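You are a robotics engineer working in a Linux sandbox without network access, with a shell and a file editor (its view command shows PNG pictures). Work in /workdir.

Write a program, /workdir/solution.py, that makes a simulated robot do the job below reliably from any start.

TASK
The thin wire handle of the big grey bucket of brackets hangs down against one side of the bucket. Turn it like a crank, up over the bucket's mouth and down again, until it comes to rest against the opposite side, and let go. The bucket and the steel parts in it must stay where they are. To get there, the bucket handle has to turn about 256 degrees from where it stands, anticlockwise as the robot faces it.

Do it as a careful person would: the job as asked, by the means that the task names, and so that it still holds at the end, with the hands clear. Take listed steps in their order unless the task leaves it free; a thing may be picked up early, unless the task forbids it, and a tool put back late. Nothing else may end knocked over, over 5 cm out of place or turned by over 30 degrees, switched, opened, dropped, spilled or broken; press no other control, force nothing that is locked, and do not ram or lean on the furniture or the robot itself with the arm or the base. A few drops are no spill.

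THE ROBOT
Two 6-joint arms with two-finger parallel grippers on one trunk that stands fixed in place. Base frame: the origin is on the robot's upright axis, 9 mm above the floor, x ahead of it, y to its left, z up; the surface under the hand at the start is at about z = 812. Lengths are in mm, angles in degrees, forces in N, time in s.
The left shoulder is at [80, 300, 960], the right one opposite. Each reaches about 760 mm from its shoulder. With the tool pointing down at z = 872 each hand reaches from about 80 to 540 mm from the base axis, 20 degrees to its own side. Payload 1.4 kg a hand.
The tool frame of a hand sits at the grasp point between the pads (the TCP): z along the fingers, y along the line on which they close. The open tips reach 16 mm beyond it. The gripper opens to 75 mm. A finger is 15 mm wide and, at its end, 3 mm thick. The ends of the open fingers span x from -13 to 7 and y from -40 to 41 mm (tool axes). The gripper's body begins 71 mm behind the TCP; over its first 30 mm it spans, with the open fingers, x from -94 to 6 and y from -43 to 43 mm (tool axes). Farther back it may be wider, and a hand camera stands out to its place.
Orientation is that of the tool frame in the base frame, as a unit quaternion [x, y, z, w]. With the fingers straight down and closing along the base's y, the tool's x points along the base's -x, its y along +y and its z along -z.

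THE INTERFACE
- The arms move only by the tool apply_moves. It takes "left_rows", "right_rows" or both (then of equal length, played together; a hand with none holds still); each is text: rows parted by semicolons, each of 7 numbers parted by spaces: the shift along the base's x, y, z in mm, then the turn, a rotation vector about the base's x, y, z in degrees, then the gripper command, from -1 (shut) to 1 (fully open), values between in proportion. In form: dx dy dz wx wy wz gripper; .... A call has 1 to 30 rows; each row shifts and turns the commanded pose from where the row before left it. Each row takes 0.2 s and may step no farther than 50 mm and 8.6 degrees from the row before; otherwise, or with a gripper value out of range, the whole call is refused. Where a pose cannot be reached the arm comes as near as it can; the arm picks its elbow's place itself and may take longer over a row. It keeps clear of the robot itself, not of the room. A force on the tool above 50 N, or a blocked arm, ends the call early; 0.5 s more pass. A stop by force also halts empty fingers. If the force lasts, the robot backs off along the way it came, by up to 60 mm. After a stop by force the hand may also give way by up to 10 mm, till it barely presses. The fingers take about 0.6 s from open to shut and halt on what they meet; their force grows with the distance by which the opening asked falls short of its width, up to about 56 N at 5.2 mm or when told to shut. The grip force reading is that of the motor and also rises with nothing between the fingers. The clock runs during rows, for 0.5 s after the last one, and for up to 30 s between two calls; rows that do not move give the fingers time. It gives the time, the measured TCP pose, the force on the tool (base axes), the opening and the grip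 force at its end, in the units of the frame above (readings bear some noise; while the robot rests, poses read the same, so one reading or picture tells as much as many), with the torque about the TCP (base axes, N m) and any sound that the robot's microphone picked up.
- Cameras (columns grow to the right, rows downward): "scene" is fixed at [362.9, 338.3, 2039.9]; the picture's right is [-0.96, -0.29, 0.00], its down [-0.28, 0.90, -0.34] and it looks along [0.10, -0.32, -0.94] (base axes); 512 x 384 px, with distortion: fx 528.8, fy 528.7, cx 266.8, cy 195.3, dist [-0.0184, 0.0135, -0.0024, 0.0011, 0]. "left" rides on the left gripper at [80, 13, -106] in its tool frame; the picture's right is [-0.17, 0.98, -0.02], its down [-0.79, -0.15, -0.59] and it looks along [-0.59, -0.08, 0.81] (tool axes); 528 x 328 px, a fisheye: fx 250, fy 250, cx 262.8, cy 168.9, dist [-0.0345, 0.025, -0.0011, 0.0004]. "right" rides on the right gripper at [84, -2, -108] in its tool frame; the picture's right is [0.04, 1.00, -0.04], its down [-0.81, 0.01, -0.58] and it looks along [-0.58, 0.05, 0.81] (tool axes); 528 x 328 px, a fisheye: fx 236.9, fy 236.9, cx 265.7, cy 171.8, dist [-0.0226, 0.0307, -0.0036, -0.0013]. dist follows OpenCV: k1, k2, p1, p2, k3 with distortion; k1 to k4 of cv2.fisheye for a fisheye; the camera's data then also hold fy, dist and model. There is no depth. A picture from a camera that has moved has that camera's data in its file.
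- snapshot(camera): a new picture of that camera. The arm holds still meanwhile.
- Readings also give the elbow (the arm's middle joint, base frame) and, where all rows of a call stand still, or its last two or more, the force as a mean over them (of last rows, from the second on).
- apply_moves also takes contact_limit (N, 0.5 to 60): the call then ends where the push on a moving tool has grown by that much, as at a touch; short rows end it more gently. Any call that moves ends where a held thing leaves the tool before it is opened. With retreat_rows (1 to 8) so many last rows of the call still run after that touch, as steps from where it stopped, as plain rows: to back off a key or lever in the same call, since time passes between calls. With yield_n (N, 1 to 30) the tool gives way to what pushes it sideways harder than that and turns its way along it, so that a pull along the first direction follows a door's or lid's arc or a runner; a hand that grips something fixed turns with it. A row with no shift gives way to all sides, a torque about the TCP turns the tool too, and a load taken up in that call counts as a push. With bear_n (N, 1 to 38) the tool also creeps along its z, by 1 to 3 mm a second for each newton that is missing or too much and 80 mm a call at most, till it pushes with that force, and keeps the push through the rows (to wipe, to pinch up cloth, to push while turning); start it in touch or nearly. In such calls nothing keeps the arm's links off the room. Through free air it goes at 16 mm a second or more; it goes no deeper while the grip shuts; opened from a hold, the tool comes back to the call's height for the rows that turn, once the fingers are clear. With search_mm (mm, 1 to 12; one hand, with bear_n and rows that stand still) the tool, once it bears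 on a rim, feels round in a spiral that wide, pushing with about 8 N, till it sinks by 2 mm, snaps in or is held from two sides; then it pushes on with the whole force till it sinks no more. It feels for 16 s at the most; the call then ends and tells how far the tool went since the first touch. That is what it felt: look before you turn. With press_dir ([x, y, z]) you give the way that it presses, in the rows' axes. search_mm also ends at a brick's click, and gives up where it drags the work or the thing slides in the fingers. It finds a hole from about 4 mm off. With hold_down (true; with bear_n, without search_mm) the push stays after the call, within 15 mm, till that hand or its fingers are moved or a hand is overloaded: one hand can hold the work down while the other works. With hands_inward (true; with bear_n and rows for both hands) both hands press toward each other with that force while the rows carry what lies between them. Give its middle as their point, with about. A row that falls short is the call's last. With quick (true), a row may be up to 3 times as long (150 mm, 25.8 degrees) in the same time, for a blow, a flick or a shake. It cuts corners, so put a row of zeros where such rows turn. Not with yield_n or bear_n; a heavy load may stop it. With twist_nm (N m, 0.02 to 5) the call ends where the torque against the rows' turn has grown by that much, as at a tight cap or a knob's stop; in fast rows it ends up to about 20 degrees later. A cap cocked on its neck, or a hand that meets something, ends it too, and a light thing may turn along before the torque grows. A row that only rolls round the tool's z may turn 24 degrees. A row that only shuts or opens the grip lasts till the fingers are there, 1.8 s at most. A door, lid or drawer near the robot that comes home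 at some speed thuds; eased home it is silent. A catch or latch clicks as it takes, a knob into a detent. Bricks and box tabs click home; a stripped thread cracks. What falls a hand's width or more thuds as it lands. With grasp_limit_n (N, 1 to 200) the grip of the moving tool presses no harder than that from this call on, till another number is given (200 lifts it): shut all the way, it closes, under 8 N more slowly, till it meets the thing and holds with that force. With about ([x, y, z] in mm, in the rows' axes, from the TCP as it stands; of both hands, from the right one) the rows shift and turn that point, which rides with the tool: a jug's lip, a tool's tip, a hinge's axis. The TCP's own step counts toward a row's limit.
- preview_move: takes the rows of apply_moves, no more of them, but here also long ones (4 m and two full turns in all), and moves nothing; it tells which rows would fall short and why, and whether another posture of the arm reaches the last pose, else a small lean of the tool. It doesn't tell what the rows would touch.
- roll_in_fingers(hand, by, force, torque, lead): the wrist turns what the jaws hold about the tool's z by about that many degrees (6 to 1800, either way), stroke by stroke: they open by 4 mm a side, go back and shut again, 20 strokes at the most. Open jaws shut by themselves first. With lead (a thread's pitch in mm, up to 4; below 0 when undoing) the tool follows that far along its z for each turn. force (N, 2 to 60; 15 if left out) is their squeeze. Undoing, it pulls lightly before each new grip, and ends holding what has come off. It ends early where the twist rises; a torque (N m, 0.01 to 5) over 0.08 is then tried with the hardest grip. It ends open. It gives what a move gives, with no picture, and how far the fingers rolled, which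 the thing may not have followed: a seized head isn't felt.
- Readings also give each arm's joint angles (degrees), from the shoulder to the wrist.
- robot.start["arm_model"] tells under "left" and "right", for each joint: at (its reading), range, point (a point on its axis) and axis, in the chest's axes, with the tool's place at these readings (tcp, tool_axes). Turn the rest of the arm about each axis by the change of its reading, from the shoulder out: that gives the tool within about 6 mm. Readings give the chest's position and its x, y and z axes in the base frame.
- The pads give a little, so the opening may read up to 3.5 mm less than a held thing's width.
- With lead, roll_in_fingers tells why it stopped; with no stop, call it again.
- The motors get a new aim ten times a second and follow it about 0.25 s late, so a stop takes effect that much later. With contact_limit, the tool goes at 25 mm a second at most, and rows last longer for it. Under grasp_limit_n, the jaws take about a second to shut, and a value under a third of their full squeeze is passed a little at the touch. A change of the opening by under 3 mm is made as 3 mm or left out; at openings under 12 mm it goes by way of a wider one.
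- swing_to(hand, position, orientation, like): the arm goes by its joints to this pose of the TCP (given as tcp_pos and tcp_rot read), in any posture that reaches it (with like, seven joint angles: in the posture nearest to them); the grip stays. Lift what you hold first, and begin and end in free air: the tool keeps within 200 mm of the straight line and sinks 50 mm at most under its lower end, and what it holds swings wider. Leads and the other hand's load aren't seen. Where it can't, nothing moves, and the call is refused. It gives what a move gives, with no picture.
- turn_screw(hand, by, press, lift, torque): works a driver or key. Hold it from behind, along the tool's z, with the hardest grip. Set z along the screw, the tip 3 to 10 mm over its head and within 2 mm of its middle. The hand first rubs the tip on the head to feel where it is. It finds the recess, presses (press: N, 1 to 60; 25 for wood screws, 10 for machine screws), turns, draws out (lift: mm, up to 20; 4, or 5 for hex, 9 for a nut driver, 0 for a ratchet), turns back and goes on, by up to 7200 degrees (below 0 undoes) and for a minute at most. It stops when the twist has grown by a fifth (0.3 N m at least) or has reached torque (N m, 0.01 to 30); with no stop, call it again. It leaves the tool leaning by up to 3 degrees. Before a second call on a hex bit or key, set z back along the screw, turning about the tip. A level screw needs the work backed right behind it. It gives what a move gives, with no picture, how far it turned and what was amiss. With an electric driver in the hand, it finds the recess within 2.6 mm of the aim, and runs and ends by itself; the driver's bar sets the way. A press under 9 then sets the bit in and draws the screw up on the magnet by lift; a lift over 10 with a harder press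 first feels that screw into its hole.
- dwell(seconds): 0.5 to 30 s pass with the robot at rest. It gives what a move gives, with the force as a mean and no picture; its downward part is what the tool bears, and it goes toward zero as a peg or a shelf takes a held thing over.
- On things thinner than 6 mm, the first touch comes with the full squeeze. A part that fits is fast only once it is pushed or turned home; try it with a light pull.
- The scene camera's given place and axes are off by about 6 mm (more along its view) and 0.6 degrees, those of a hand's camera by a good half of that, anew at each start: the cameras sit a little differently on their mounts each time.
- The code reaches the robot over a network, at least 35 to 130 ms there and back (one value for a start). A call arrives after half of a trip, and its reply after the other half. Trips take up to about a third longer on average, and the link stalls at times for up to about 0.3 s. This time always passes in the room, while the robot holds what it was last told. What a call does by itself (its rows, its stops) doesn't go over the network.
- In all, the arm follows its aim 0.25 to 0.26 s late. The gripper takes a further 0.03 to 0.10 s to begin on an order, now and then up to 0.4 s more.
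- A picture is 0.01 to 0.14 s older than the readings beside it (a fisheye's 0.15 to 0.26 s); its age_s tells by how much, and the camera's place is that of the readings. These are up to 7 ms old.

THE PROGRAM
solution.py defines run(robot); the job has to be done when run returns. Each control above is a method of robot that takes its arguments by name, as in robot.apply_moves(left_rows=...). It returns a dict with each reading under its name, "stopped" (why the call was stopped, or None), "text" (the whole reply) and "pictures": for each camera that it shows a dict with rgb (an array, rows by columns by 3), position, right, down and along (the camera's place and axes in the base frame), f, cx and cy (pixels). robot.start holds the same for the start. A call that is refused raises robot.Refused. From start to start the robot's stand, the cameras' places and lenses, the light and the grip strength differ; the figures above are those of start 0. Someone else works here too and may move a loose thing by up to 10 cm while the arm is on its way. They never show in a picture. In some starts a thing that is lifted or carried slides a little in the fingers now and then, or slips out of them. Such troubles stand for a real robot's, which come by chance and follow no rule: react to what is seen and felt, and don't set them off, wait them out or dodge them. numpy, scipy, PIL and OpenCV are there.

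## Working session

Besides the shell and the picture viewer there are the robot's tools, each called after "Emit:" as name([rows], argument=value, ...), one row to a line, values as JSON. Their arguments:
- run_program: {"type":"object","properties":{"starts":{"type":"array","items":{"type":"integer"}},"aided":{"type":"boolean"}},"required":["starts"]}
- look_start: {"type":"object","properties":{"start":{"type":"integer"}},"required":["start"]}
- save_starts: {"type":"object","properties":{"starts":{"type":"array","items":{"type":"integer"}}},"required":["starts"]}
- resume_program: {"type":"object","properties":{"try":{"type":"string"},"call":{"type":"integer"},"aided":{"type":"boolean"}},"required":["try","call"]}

Start 0 reads:
t: 0.0
left_tcp_pos: [398.4, 301.1, 885.9]
left_tcp_rot: [0.0, 1.0, -0.003, 0.003]
left_wrist_force: [0.3, -0.1, 0.0]
left_ft_torque: [0.0, -0.02, 0.0]
left_gripper_width: 75.0
left_grip_force: 0.1
left_joint angles: [-0.3, 26.6, 0.0, 93.2, 59.8, 89.7, -0.3]
left_elbow: [198.0, 301.0, 1196.0]
right_tcp_pos: [397.1, -299.8, 884.2]
right_tcp_rot: [-0.005, 1.0, -0.002, 0.0]
right_wrist_force: [0.7, 1.0, 0.3]
right_ft_torque: [0.03, -0.01, 0.01]
right_gripper_width: 75.0
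right_grip_force: 0.1
right_joint angles: [0.2, 26.8, 0.0, 93.4, 59.8, 90.2, -0.4]
right_elbow: [198.9, -298.9, 1195.9]
chest position: [-0.1, 0.1, 960.0]
chest axes: [[1.0, 0.0, 0.0], [0.0, 1.0, 0.0], [0.0, 0.0, 1.0]]
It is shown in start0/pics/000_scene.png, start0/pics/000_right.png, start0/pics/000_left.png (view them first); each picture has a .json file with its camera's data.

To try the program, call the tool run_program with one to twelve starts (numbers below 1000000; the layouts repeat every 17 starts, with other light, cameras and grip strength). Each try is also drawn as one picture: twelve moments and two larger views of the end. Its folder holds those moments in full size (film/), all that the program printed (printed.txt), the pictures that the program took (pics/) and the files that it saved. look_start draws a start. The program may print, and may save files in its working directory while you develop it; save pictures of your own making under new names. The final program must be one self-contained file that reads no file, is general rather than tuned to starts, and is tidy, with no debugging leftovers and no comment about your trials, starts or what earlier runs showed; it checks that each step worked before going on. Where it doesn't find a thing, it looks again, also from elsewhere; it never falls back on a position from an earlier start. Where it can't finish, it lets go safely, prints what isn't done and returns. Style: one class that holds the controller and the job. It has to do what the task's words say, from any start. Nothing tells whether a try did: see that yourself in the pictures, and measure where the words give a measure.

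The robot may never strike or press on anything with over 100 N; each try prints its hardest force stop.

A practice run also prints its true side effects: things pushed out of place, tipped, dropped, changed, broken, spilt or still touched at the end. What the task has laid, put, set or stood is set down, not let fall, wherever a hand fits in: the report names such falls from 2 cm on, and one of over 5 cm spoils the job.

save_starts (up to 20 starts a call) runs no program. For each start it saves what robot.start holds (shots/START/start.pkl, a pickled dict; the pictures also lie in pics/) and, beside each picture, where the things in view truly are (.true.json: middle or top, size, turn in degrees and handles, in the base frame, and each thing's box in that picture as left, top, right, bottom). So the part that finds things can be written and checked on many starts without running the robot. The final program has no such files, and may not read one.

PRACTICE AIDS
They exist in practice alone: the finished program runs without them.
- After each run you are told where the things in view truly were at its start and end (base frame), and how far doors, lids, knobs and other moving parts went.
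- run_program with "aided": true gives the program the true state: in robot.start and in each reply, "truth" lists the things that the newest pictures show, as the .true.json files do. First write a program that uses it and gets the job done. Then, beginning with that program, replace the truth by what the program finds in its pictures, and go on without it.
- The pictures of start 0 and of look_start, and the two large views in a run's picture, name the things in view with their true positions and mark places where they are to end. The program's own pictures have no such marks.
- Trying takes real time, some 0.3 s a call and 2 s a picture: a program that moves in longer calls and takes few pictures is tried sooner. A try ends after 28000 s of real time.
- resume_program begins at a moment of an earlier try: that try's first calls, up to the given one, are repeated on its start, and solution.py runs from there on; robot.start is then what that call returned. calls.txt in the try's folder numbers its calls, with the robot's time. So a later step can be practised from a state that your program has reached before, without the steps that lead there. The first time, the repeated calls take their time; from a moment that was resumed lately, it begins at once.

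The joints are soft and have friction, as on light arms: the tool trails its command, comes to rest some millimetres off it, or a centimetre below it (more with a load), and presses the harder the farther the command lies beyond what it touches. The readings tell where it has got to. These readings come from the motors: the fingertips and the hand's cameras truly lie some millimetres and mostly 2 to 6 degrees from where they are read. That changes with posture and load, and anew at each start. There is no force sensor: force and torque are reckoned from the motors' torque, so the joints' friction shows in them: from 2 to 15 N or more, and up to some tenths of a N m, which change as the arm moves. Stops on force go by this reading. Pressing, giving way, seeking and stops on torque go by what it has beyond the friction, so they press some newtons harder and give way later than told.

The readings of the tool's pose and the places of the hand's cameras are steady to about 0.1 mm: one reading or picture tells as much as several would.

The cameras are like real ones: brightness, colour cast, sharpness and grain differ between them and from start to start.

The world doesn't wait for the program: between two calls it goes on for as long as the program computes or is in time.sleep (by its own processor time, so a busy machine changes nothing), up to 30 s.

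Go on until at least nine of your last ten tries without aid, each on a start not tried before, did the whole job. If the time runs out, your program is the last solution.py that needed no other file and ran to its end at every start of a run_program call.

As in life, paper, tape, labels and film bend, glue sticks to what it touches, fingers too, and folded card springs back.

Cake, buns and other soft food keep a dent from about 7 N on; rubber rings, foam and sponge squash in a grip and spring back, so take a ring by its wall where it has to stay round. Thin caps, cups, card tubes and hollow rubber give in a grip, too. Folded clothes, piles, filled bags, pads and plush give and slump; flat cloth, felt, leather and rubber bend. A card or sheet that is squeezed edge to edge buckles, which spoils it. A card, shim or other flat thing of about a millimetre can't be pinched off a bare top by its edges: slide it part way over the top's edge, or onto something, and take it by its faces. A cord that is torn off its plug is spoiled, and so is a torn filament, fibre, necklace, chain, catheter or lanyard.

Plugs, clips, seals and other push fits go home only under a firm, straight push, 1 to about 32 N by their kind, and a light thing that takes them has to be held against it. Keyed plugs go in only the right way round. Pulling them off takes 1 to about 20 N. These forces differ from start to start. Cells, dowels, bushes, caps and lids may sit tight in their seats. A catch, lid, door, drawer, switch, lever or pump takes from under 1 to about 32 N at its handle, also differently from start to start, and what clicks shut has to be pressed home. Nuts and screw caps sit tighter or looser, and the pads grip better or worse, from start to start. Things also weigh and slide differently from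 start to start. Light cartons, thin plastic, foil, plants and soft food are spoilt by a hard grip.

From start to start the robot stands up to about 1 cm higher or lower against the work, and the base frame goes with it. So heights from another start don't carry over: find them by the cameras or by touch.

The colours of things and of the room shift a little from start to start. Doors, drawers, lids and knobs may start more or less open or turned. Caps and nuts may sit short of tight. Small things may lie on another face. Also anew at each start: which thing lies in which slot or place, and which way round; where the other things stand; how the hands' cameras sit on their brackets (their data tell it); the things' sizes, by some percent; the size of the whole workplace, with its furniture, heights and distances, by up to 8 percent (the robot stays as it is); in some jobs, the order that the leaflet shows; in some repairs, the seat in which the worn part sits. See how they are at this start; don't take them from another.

```bash
cd /workdir; ls -laR . | head -50; cat start0/pics/*.json
```

```text
.:
total 16
drwxr-xr-x  4 agent agent 4096 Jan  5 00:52 .
drwxr-xr-x 22 root  root  4096 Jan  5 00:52 ..
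drwxr-xr-x  2 agent agent 4096 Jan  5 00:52 pics
drwxr-xr-x  3 agent agent 4096 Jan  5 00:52 start0

./pics:
total 8
drwxr-xr-x 2 agent agent 4096 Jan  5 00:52 .
drwxr-xr-x 4 agent agent 4096 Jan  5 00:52 ..

./start0:
total 12
drwxr-xr-x 3 agent agent 4096 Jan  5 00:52 .
drwxr-xr-x 4 agent agent 4096 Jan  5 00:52 ..
drwxr-xr-x 2 agent agent 4096 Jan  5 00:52 pics

./start0/pics:
total 776
drwxr-xr-x 2 agent agent   4096 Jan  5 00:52 .
drwxr-xr-x 3 agent agent   4096 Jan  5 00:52 ..
-rw-r--r-- 1 agent agent    272 Jan  1  1970 000_left.json
-rw-r--r-- 1 agent agent 234978 Jan  1  1970 000_left.png
-rw-r--r-- 1 agent agent    274 Jan  1  1970 000_right.json
-rw-r--r-- 1 agent agent 206329 Jan  1  1970 000_right.png
-rw-r--r-- 1 agent agent    276 Jan  1  1970 000_scene.json
-rw-r--r-- 1 agent agent 325346 Jan  1  1970 000_scene.png
{"position": [317.8, 314.5, 990.6], "right": [0.1753, 0.9843, 0.0201], "down": [0.7877, -0.1524, 0.5969], "along": [0.5906, -0.0888, -0.8021], "f": 250.0, "cx": 262.8, "cy": 168.9, "fy": 250.0, "dist": [-0.0345, 0.025, -0.0011, 0.0004], "model": "fisheye", "age_s": 0.214}{"position": [313.2, -302.1, 992.1], "right": [-0.0492, 0.9982, 0.0322], "down": [0.8137, 0.0212, 0.5809], "along": [0.5792, 0.0548, -0.8133], "f": 236.9, "cx": 265.7, "cy": 171.8, "fy": 236.9, "dist": [-0.0226, 0.0307, -0.0036, -0.0013], "model": "fisheye", "age_s": 0.188}{"position": [362.9, 338.3, 2039.9], "right": [-0.9556, -0.2948, 0.0], "down": [-0.2778, 0.9003, -0.3353], "along": [0.0988, -0.3204, -0.9421], "f": 528.8, "cx": 266.8, "cy": 195.3, "fy": 528.7, "dist": [-0.0184, 0.0135, -0.0024, 0.0011, 0], "model": "radial", "age_s": 0.133}
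```

View /workdir/start0/pics/000_scene.png

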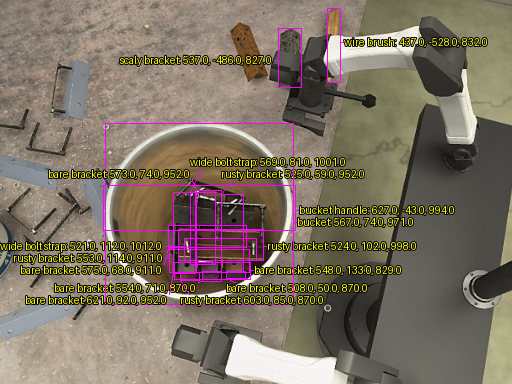

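View /workdir/start0/pics/000_right.png

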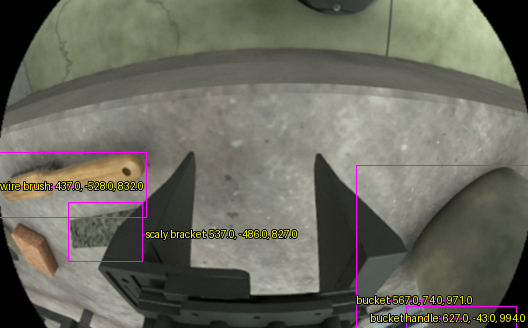

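View /workdir/start0/pics/000_left.png

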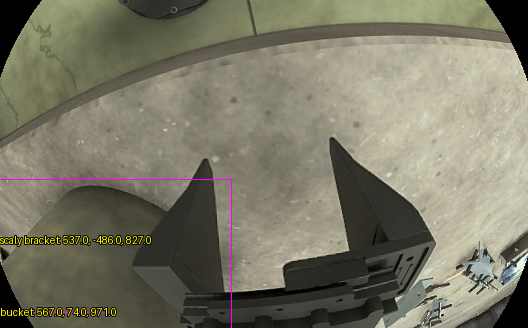

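Emit:
save_starts(starts=[0,1,2,3,4,5,6,7,8,9,10,11,12,13,14,15,16])

```text
shots/0: start.pkl, pics/000_scene.true.json, pics/000_right.true.json, pics/000_left.true.json
shots/1: start.pkl, pics/000_scene.true.json, pics/000_right.true.json, pics/000_left.true.json
shots/2: start.pkl, pics/000_scene.true.json, pics/000_right.true.json, pics/000_left.true.json
shots/3: start.pkl, pics/000_scene.true.json, pics/000_right.true.json, pics/000_left.true.json
shots/4: start.pkl, pics/000_scene.true.json, pics/000_right.true.json, pics/000_left.true.json
shots/5: start.pkl, pics/000_scene.true.json, pics/000_right.true.json, pics/000_left.true.json
shots/6: start.pkl, pics/000_scene.true.json, pics/000_right.true.json, pics/000_left.true.json
shots/7: start.pkl, pics/000_scene.true.json, pics/000_right.true.json, pics/000_left.true.json
shots/8: start.pkl, pics/000_scene.true.json, pics/000_right.true.json, pics/000_left.true.json
shots/9: start.pkl, pics/000_scene.true.json, pics/000_right.true.json, pics/000_left.true.json
shots/10: start.pkl, pics/000_scene.true.json, pics/000_right.true.json, pics/000_left.true.json
shots/11: start.pkl, pics/000_scene.true.json, pics/000_right.true.json, pics/000_left.true.json
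shots/12: start.pkl, pics/000_scene.true.json, pics/000_right.true.json, pics/000_left.true.json
shots/13: start.pkl, pics/000_scene.true.json, pics/000_right.true.json, pics/000_left.true.json
shots/14: start.pkl, pics/000_scene.true.json, pics/000_right.true.json, pics/000_left.true.json
shots/15: start.pkl, pics/000_scene.true.json, pics/000_right.true.json, pics/000_left.true.json
shots/16: start.pkl, pics/000_scene.true.json, pics/000_right.true.json, pics/000_left.true.json
```

```bash
cd /workdir; ls -R shots | head -40; cat shots/0/pics/*scene.true.json; nproc; free -g; python3 -c "import cv2,scipy,numpy;print(cv2.__version__,scipy.__version__,numpy.__version__)"; pip list 2>/dev/null
```

```text
shots:
0
1
10
11
12
13
14
15
16
2
3
4
5
6
7
8
9

shots/0:
pics
start.pkl

shots/0/pics:
000_left.json
000_left.png
000_left.true.json
000_right.json
000_right.png
000_right.true.json
000_scene.json
000_scene.png
000_scene.true.json

shots/1:
pics
start.pkl

shots/1/pics:
000_left.json
{"time_s": 0.0, "things": [{"name": "bucket handle", "centre": [627.0, -43.0, 994.0], "handles": [[638.0, -65.0, 975.0]], "moves": "turns", "axis": [-0.89, -0.46, 0.0], "pivot": [567.0, 74.0, 1096.0], "now": -38.0, "shut_open": [-38.0, 218.0], "box": [103, 185, 295, 230]}, {"name": "bare bracket", "centre": [548.0, 133.0, 829.0], "size": [168.0, 58.0, 31.0], "yaw": -165.0, "tilt": 135, "foot_top_z": [798.0, 861.0], "box": [174, 262, 250, 279]}, {"name": "scaly bracket", "centre": [537.0, -486.0, 827.0], "size": [168.0, 58.0, 31.0], "yaw": -76.0, "tilt": 0, "foot_top_z": [812.0, 843.0], "box": [278, 28, 301, 87]}, {"name": "rusty bracket", "centre": [553.0, 114.0, 911.0], "size": [168.0, 58.0, 31.0], "yaw": 18.0, "tilt": 135, "foot_top_z": [880.0, 943.0], "box": [169, 249, 249, 272]}, {"name":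 "wide bolt strap", "centre": [521.0, 112.0, 1012.0], "size": [147.0, 13.0, 58.0], "yaw": 15.0, "tilt": 19, "foot_top_z": [982.0, 1041.0], "box": [184, 238, 256, 260]}, {"name": "rusty bracket", "centre": [524.0, 102.0, 998.0], "size": [168.0, 58.0, 31.0], "yaw": 15.0, "tilt": 171, "foot_top_z": [978.0, 1017.0], "box": [178, 229, 263, 260]}, {"name": "wire brush", "centre": [437.0, -528.0, 832.0], "size": [272.0, 31.0, 41.0], "yaw": -81.0, "tilt": 0, "foot_top_z": [812.0, 853.0], "handles": [[425.0, -451.0, 845.0]], "box": [327, 8, 340, 82]}, {"name": "bare bracket", "centre": [508.0, 50.0, 870.0], "size": [168.0, 58.0, 31.0], "yaw": -72.0, "tilt": 135, "foot_top_z": [839.0, 902.0], "box": [226, 271, 245, 278]}, {"name": "bare bracket", "centre": [554.0, 71.0, 870.0], "size": [168.0, 58.0, 31.0], "yaw": -75.0, "tilt": 135, "foot_top_z": [839.0, 902.0], "box": [202, 271, 221, 281]}, {"name": "rusty bracket", "centre": [525.0, 59.0, 952.0], "size": [168.0, 58.0, 31.0], "yaw": 107.0, "tilt": 135, "foot_top_z": [921.0, 984.0], "box": [221, 194, 243, 272]}, {"name": "bucket", "centre": [567.0, 74.0, 971.0], "size": [345.0, 345.0, 319.0], "yaw": 47.0, "tilt": 0, "foot_top_z": [812.0, 1130.0], "box": [105, 123, 293, 304]}, {"name": "bare bracket", "centre": [575.0, 68.0, 911.0], "size": [168.0, 58.0, 31.0], "yaw": 15.0, "tilt": 135, "foot_top_z": [880.0, 943.0], "box": [168, 225, 246, 247]}, {"name": "bare bracket", "centre": [573.0, 74.0, 952.0], "size": [168.0, 58.0, 31.0], "yaw": 106.0, "tilt": 135, "foot_top_z": [921.0, 984.0], "box": [196, 190, 221, 272]}, {"name": "rusty bracket", "centre": [603.0, 85.0, 870.0], "size": [168.0, 58.0, 31.0], "yaw": -74.0, "tilt": 135, "foot_top_z": [839.0, 902.0], "box": [180, 272, 199, 280]}, {"name": "wide bolt strap", "centre": [569.0,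 81.0, 1001.0], "size": [147.0, 13.0, 58.0], "yaw": 107.0, "tilt": 143, "foot_top_z": [963.0, 1039.0], "box": [190, 192, 215, 264]}, {"name": "bare bracket", "centre": [621.0, 92.0, 952.0], "size": [168.0, 58.0, 31.0], "yaw": 108.0, "tilt": 135, "foot_top_z": [921.0, 984.0], "box": [173, 192, 195, 273]}]}2
               total        used        free      shared  buff/cache   available
Mem:               3           0           3           0           0           3
Swap:              0           0           0
4.12.0 1.16.1 2.3.5
```

```bash
cd /workdir; cat > t1.py <<'E'
import json,pickle,numpy as np,cv2
ims=[]
for s in range(17):
    T=json.load(open(f'shots/{s}/pics/000_scene.true.json'))['things']
    st=pickle.load(open(f'shots/{s}/start.pkl','rb'))
    print(s,st['pictures']['scene']['position'],st['pictures']['scene']['along'],st['pictures']['scene']['f'],st['pictures']['scene']['rgb'].shape,st['left_tcp_pos'],st['right_tcp_pos'],st['chest position'])
    for t in T:
        if 'bucket' in t['name']: print('   ',{k:v for k,v in t.items() if k not in('moves',)})
    im=st['pictures']['scene']['rgb'][:,:,::-1].copy()
    cv2.putText(im,str(s),(5,20),0,0.7,(0,255,255),2)
    ims.append(cv2.resize(im,(512,384)))
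ims.append(ims[0]*0)
cv2.imwrite('m0.png',np.vstack([np.hstack(ims[i*3:i*3+3]) for i in range(3)]))
cv2.imwrite('m1.png',np.vstack([np.hstack(ims[i*3:i*3+3]) for i in range(3,6)]))
print({k:v for k,v in st.items() if k!='pictures'})
print({k:v for k,v in st['pictures']['left'].items() if k!='rgb'})
E
python3 t1.py
```

```text
0 [ 362.9  338.3 2039.9] [ 0.0988 -0.3204 -0.9421] 528.8 (384, 512, 3) [398.4, 301.1, 885.9] [397.1, -299.8, 884.2] [-0.1, 0.1, 960.0]
    {'name': 'bucket handle', 'centre': [627.0, -43.0, 994.0], 'handles': [[638.0, -65.0, 975.0]], 'axis': [-0.89, -0.46, 0.0], 'pivot': [567.0, 74.0, 1096.0], 'now': -38.0, 'shut_open': [-38.0, 218.0], 'box': [103, 185, 295, 230]}
    {'name': 'bucket', 'centre': [567.0, 74.0, 971.0], 'size': [345.0, 345.0, 319.0], 'yaw': 47.0, 'tilt': 0, 'foot_top_z': [812.0, 1130.0], 'box': [105, 123, 293, 304]}
1 [ 303.9  134.5 1977.7] [ 0.1371 -0.187  -0.9728] 523.6 (384, 512, 3) [397.3, 302.6, 885.1] [397.3, -300.6, 883.9] [0.0, 0.0, 959.9]
    {'name': 'bucket handle', 'centre': [617.0, -137.0, 898.0], 'handles': [[626.0, -157.0, 881.0]], 'axis': [-0.9, -0.43, 0.0], 'pivot': [566.0, -32.0, 989.0], 'now': -38.0, 'shut_open': [-38.0, 218.0], 'box': [111, 145, 271, 175]}
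    {'name': 'bucket', 'centre': [566.0, -32.0, 878.0], 'size': [307.0, 307.0, 283.0], 'yaw': 46.0, 'tilt': 0, 'foot_top_z': [736.0, 1019.0], 'box': [110, 84, 268, 235]}
2 [ 884.1  498.8 1666.4] [-0.4612 -0.587  -0.6654] 523.6 (384, 512, 3) [397.2, 299.8, 885.0] [399.4, -299.6, 884.4] [-0.2, 0.2, 960.1]
    {'name': 'bucket handle', 'centre': [667.0, -96.0, 865.0], 'handles': [[678.0, -114.0, 848.0]], 'axis': [-0.86, -0.52, 0.0], 'pivot': [609.0, 0.0, 952.0], 'now': -38.0, 'shut_open': [-38.0, 218.0], 'box': [111, 328, 146, 362]}
    {'name': 'bucket', 'centre': [609.0, 0.0, 845.0], 'size': [295.0, 295.0, 272.0], 'yaw': 51.0, 'tilt': 0, 'foot_top_z': [709.0, 981.0], 'box': [97, 214, 273, 394]}
3 [ 364.1  188.5 2053. ] [ 0.1742 -0.1717 -0.9696] 495.2 (384, 512, 3) [398.8, 302.0, 884.7] [395.8, -297.3, 883.8] [-0.0, 0.0, 960.0]
    {'name': 'bucket handle', 'centre': [714.0, -102.0, 960.0], 'handles': [[724.0, -123.0, 942.0]], 'axis': [-0.9, -0.44, 0.0], 'pivot': [658.0, 11.0, 1059.0], 'now': -38.0, 'shut_open': [-38.0, 218.0], 'box': [290, 157, 296, 179]}
    {'name': 'bucket', 'centre': [658.0, 11.0, 938.0], 'size': [332.0, 332.0, 306.0], 'yaw': 46.0, 'tilt': 0, 'foot_top_z': [785.0, 1091.0], 'box': [133, 74, 295, 232]}
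4 [  91.6  537.6 1763. ] [ 0.4227 -0.5957 -0.683 ] 353.5 (384, 512, 3) [395.3, 301.1, 888.7] [398.9, -298.1, 884.0] [-0.1, 0.0, 960.0]
    {'name': 'bucket handle', 'centre': [680.0, -130.0, 961.0], 'handles': [[688.0, -152.0, 942.0]], 'axis': [-0.93, -0.36, 0.0], 'pivot': [633.0, -12.0, 1060.0], 'now': -38.0, 'shut_open': [-38.0, 218.0]}
    {'name': 'bucket', 'centre': [633.0, -12.0, 938.0], 'size': [334.0, 334.0, 308.0], 'yaw': 41.0, 'tilt': 0, 'foot_top_z': [784.0, 1092.0], 'box': [161, 137, 279, 268]}
5 [ 181.4  123.1 1936.8] [ 0.357  -0.1745 -0.9177] 504.5 (384, 512, 3) [396.3, 302.6, 885.0] [396.9, -299.9, 884.7] [0.0, 0.1, 959.8]
    {'name': 'bucket handle', 'centre': [669.0, -116.0, 892.0], 'handles': [[679.0, -136.0, 875.0]], 'axis': [-0.9, -0.44, 0.0], 'pivot': [617.0, -12.0, 983.0], 'now': -38.0, 'shut_open': [-38.0, 218.0], 'box': [272, 197, 285, 225]}
    {'name': 'bucket', 'centre': [617.0, -12.0, 871.0], 'size': [308.0, 308.0, 284.0], 'yaw': 46.0, 'tilt': 0, 'foot_top_z': [729.0, 1013.0], 'box': [139, 113, 287, 266]}
6 [ 359.8  165.8 1966.2] [ 0.1696 -0.2728 -0.947 ] 539.5 (384, 512, 3) [397.7, 297.3, 899.4] [396.8, -302.5, 883.1] [-0.1, 0.1, 960.1]
    {'name': 'bucket handle', 'centre': [702.0, -187.0, 889.0], 'handles': [[710.0, -207.0, 872.0]], 'axis': [-0.93, -0.37, 0.0], 'pivot': [659.0, -80.0, 979.0], 'now': -38.0, 'shut_open': [-38.0, 218.0], 'box': [264, 162, 269, 183]}
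    {'name': 'bucket', 'centre': [659.0, -80.0, 869.0], 'size': [303.0, 303.0, 280.0], 'yaw': 42.0, 'tilt': 0, 'foot_top_z': [729.0, 1008.0], 'box': [107, 94, 265, 253]}
7 [ 167.2  468.4 1913.1] [ 0.2427 -0.5157 -0.8217] 411.0 (384, 512, 3) [399.7, 297.7, 885.6] [397.8, -298.3, 884.1] [-0.0, -0.1, 960.0]
    {'name': 'bucket handle', 'centre': [560.0, -123.0, 978.0], 'handles': [[569.0, -145.0, 960.0]], 'axis': [-0.93, -0.37, 0.0], 'pivot': [513.0, -5.0, 1078.0], 'now': -38.0, 'shut_open': [-38.0, 218.0]}
    {'name': 'bucket', 'centre': [513.0, -5.0, 956.0], 'size': [334.0, 334.0, 308.0], 'yaw': 42.0, 'tilt': 0, 'foot_top_z': [802.0, 1110.0], 'box': [126, 147, 267, 298]}
8 [  33.7  100.9 2234.4] [ 0.3651 -0.0955 -0.9261] 528.8 (384, 512, 3) [395.0, 299.2, 887.4] [396.5, -299.3, 884.2] [0.1, -0.0, 960.0]
    {'name': 'bucket handle', 'centre': [638.0, -128.0, 874.0], 'handles': [[648.0, -147.0, 857.0]], 'axis': [-0.88, -0.48, 0.0], 'pivot': [582.0, -27.0, 964.0], 'now': -38.0, 'shut_open': [-38.0, 218.0], 'box': [300, 188, 316, 214]}
    {'name': 'bucket', 'centre': [582.0, -27.0, 854.0], 'size': [304.0, 304.0, 280.0], 'yaw': 49.0, 'tilt': 0, 'foot_top_z': [713.0, 994.0], 'box': [203, 117, 319, 240]}
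9 [ 146.7  152.1 1914.7] [ 0.3706 -0.2003 -0.9069] 505.8 (384, 512, 3) [396.1, 300.9, 885.1] [397.2, -302.4, 884.1] [0.0, -0.2, 960.1]
    {'name': 'bucket handle', 'centre': [630.0, -113.0, 886.0], 'handles': [[639.0, -133.0, 869.0]], 'axis': [-0.9, -0.43, 0.0], 'pivot': [580.0, -8.0, 977.0], 'now': -38.0, 'shut_open': [-38.0, 218.0], 'box': [286, 186, 298, 212]}
    {'name': 'bucket', 'centre': [580.0, -8.0, 866.0], 'size': [306.0, 306.0, 283.0], 'yaw': 46.0, 'tilt': 0, 'foot_top_z': [725.0, 1007.0], 'box': [150, 100, 300, 257]}
10 [ 296.4  140.2 1948. ] [ 0.1671 -0.198  -0.9659] 479.5 (384, 512, 3) [396.9, 299.2, 885.1] [398.7, -301.6, 884.4] [-0.1, -0.1, 960.0]
    {'name': 'bucket handle', 'centre': [642.0, -179.0, 882.0], 'handles': [[651.0, -198.0, 865.0]], 'axis': [-0.91, -0.41, 0.0], 'pivot': [595.0, -74.0, 972.0], 'now': -38.0, 'shut_open': [-38.0, 218.0], 'box': [130, 131, 273, 169]}
    {'name': 'bucket', 'centre': [595.0, -74.0, 862.0], 'size': [302.0, 302.0, 279.0], 'yaw': 44.0, 'tilt': 0, 'foot_top_z': [723.0, 1002.0], 'box': [128, 81, 271, 225]}
11 [   5.7  214.5 2337.9] [ 0.3173 -0.207  -0.9255] 518.4 (384, 512, 3) [397.5, 296.9, 884.8] [395.4, -298.5, 884.2] [-0.0, -0.1, 959.8]
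    {'name': 'bucket handle', 'centre': [574.0, -139.0, 969.0], 'handles': [[583.0, -161.0, 950.0]], 'axis': [-0.92, -0.4, 0.0], 'pivot': [523.0, -23.0, 1068.0], 'now': -38.0, 'shut_open': [-38.0, 218.0], 'box': [269, 192, 278, 216]}
    {'name': 'bucket', 'centre': [523.0, -23.0, 946.0], 'size': [334.0, 334.0, 308.0], 'yaw': 43.0, 'tilt': 0, 'foot_top_z': [792.0, 1101.0], 'box': [153, 123, 279, 254]}
12 [ 274.9  173.7 2045.2] [ 0.1968 -0.214  -0.9568] 508.2 (384, 512, 3) [397.7, 297.0, 885.0] [396.7, -296.8, 884.0] [-0.0, 0.0, 960.2]
    {'name': 'bucket handle', 'centre': [640.0, -139.0, 975.0], 'handles': [[649.0, -161.0, 957.0]], 'axis': [-0.94, -0.35, 0.0], 'pivot': [595.0, -21.0, 1074.0], 'now': -38.0, 'shut_open': [-38.0, 218.0], 'box': [304, 178, 313, 205]}
    {'name': 'bucket', 'centre': [595.0, -21.0, 953.0], 'size': [333.0, 333.0, 307.0], 'yaw': 41.0, 'tilt': 0, 'foot_top_z': [799.0, 1107.0], 'box': [145, 95, 311, 259]}
13 [ 185.9  170.8 2012. ] [ 0.3156 -0.2571 -0.9134] 512.8 (384, 512, 3) [397.3, 297.8, 885.1] [397.8, -299.4, 884.2] [0.0, 0.2, 960.1]
    {'name': 'bucket handle', 'centre': [634.0, -156.0, 965.0], 'handles': [[642.0, -178.0, 947.0]], 'axis': [-0.93, -0.36, 0.0], 'pivot': [588.0, -39.0, 1064.0], 'now': -38.0, 'shut_open': [-38.0, 218.0], 'box': [301, 196, 312, 223]}
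    {'name': 'bucket', 'centre': [588.0, -39.0, 943.0], 'size': [331.0, 331.0, 306.0], 'yaw': 41.0, 'tilt': 0, 'foot_top_z': [790.0, 1096.0], 'box': [146, 107, 312, 276]}
14 [ 149.9  473.6 1860.8] [ 0.3426 -0.5264 -0.7781] 349.8 (384, 512, 3) [397.9, 299.5, 885.0] [397.4, -299.6, 883.8] [0.0, -0.1, 960.1]
    {'name': 'bucket handle', 'centre': [653.0, -140.0, 966.0], 'handles': [[661.0, -162.0, 948.0]], 'axis': [-0.93, -0.35, 0.0], 'pivot': [608.0, -23.0, 1064.0], 'now': -38.0, 'shut_open': [-38.0, 218.0]}
    {'name': 'bucket', 'centre': [608.0, -23.0, 944.0], 'size': [330.0, 330.0, 305.0], 'yaw': 41.0, 'tilt': 0, 'foot_top_z': [792.0, 1096.0], 'box': [159, 145, 274, 270]}
15 [ 462.8  172.3 1976.9] [ 0.05   -0.2615 -0.9639] 518.4 (384, 512, 3) [396.8, 302.8, 884.9] [396.5, -300.8, 884.4] [0.0, 0.0, 960.1]
    {'name': 'bucket handle', 'centre': [672.0, -200.0, 883.0], 'handles': [[680.0, -220.0, 866.0]], 'axis': [-0.94, -0.35, 0.0], 'pivot': [632.0, -93.0, 972.0], 'now': -38.0, 'shut_open': [-38.0, 218.0], 'box': [119, 153, 277, 191]}
    {'name': 'bucket', 'centre': [632.0, -93.0, 862.0], 'size': [302.0, 302.0, 279.0], 'yaw': 41.0, 'tilt': 0, 'foot_top_z': [723.0, 1002.0], 'box': [119, 103, 274, 252]}
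16 [ 315.6   78.  1944.4] [ 0.2753 -0.0807 -0.958 ] 518.4 (384, 512, 3) [398.8, 298.9, 885.5] [393.7, -302.9, 884.6] [-0.2, -0.1, 959.9]
    {'name': 'bucket handle', 'centre': [683.0, -195.0, 869.0], 'handles': [[690.0, -214.0, 852.0]], 'axis': [-0.94, -0.35, 0.0], 'pivot': [642.0, -88.0, 958.0], 'now': -38.0, 'shut_open': [-38.0, 218.0], 'box': [342, 191, 361, 215]}
    {'name': 'bucket', 'centre': [642.0, -88.0, 849.0], 'size': [300.0, 300.0, 277.0], 'yaw': 41.0, 'tilt': 0, 'foot_top_z': [711.0, 987.0], 'box': [221, 80, 372, 233]}
{'stopped': None, 'text': 't: 0.0\nleft_tcp_pos: [398.8, 298.9, 885.5]\nleft_tcp_rot: [0.004, 1.0, 0.001, 0.004]\nleft_wrist_force: [0.3, 0.0, 0.1]\nleft_ft_torque: [-0.03, -0.05, 0.03]\nleft_gripper_width: 75.0\nleft_grip_force: 0.0\nleft_joint angles: [0.3, 26.7, 0.0, 93.2, 59.7, 90.1, -0.2]\nleft_elbow: [198.9, 298.9, 1196.0]\nright_tcp_pos: [393.7, -302.9, 884.6]\nright_tcp_rot: [-0.001, 1.0, -0.003, -0.006]\nright_wrist_force: [0.1, -0.6, 0.3]\nright_ft_torque: [0.02, 0.0, 0.0]\nright_gripper_width: 75.0\nright_grip_force: 0.1\nright_joint angles: [-0.2, 26.8, 0.0, 93.5, 60.5, 90.4, -0.3]\nright_elbow: [198.9, -301.0, 1196.0]\nchest position: [-0.2, -0.1, 959.9]\nchest axes: [[1.0, 0.0, 0.0], [0.0, 1.0, 0.0], [0.0, 0.0, 1.0]]', 't': 0.0, 'left_tcp_pos': [398.8, 298.9, 885.5], 'left_tcp_rot': [0.004, 1.0, 0.001, 0.004], 'left_wrist_force': [0.3, 0.0, 0.1], 'left_ft_torque': [-0.03, -0.05, 0.03], 'left_gripper_width': 75.0, 'left_grip_force': 0.0, 'left_joint angles': [0.3, 26.7, 0.0, 93.2, 59.7, 90.1, -0.2], 'left_elbow': [198.9, 298.9, 1196.0], 'right_tcp_pos': [393.7, -302.9, 884.6], 'right_tcp_rot': [-0.001, 1.0, -0.003, -0.006], 'right_wrist_force': [0.1, -0.6, 0.3], 'right_ft_torque': [0.02, 0.0, 0.0], 'right_gripper_width': 75.0, 'right_grip_force':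 0.1, 'right_joint angles': [-0.2, 26.8, 0.0, 93.5, 60.5, 90.4, -0.3], 'right_elbow': [198.9, -301.0, 1196.0], 'chest position': [-0.2, -0.1, 959.9], 'chest axes': [[1.0, 0.0, 0.0], [0.0, 1.0, 0.0], [0.0, 0.0, 1.0]], 'arm_model': {'left': {'at': [0.28, 26.67, 0.0, 93.17, 59.74, 90.14, -0.17], 'range': [[-148.0, 173.0], [-88.0, 118.0], [0.0, 0.0], [2.0, 175.0], [-88.0, 88.0], [2.0, 178.0], [-118.0, 118.0]], 'point': [[60.0, 300.0, -40.9], [80.0, 299.9, 0.0], [80.0, 299.9, 0.0], [198.5, 299.3, 235.9], [440.9, 298.1, 166.0], [480.9, 297.9, 92.3], [441.7, 298.2, 56.7]], 'axis': [[0.0, 0.0, -1.0], [0.005, 1.0, 0.0], [0.0, 0.0, 0.0], [0.005, 1.0, 0.0], [0.005, 1.0, 0.0], [1.0, -0.005, 0.0073], [-0.0073, -0.0025, 1.0]], 'slides': [False, False, False, False, False, False, False], 'tcp': [398.6, 298.9, -74.6], 'tool_axes': [[-0.9999, 0.0079, -0.0073], [0.0079, 1.0, 0.0025], [0.0073, 0.0025, -1.0]]}, 'right': {'at': [-0.24, 26.76, 0.0, 93.48, 60.49, 90.4, -0.3], 'range': [[-148.0, 173.0], [-88.0, 118.0], [0.0, 0.0], [2.0, 175.0], [-88.0, 88.0], [2.0, 178.0], [-118.0, 118.0]], 'point': [[60.0, -300.0, -40.9], [80.0, -300.1, 0.0], [80.0, -300.1, 0.0], [198.9, -300.6, 235.7], [440.7, -301.6, 164.2], [479.3, -301.8, 89.7], [439.3, -301.9, 54.9]], 'axis': [[0.0, 0.0, 1.0], [0.0042, 1.0, 0.0], [0.0, 0.0, 0.0], [0.0042, 1.0, 0.0], [0.0042, 1.0, 0.0], [-0.9999, 0.0042, 0.0127], [-0.0128, -0.007, -0.9999]], 'slides': [False, False, False, False, False, False, False], 'tcp': [393.7, -302.8, -75.5], 'tool_axes': [[-0.9999, -0.0009, 0.0128], [-0.001, 1.0, -0.007], [-0.0128, -0.007, -0.9999]]}}}
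{'position': array([313.3, 302.5, 991.9]), 'right': array([0.1694, 0.9819, 0.085 ]), 'down': array([ 0.7565, -0.1848,  0.6274]), 'along': array([ 0.6317, -0.0419, -0.7742]), 'f': 258.0, 'cx': 279.8, 'cy': 158.7, 'fy': 258.0, 'dist': array([ 0.0063,  0.0121, -0.0043, -0.0004]), 'model': 'fisheye', 'age_s': 0.212}
```

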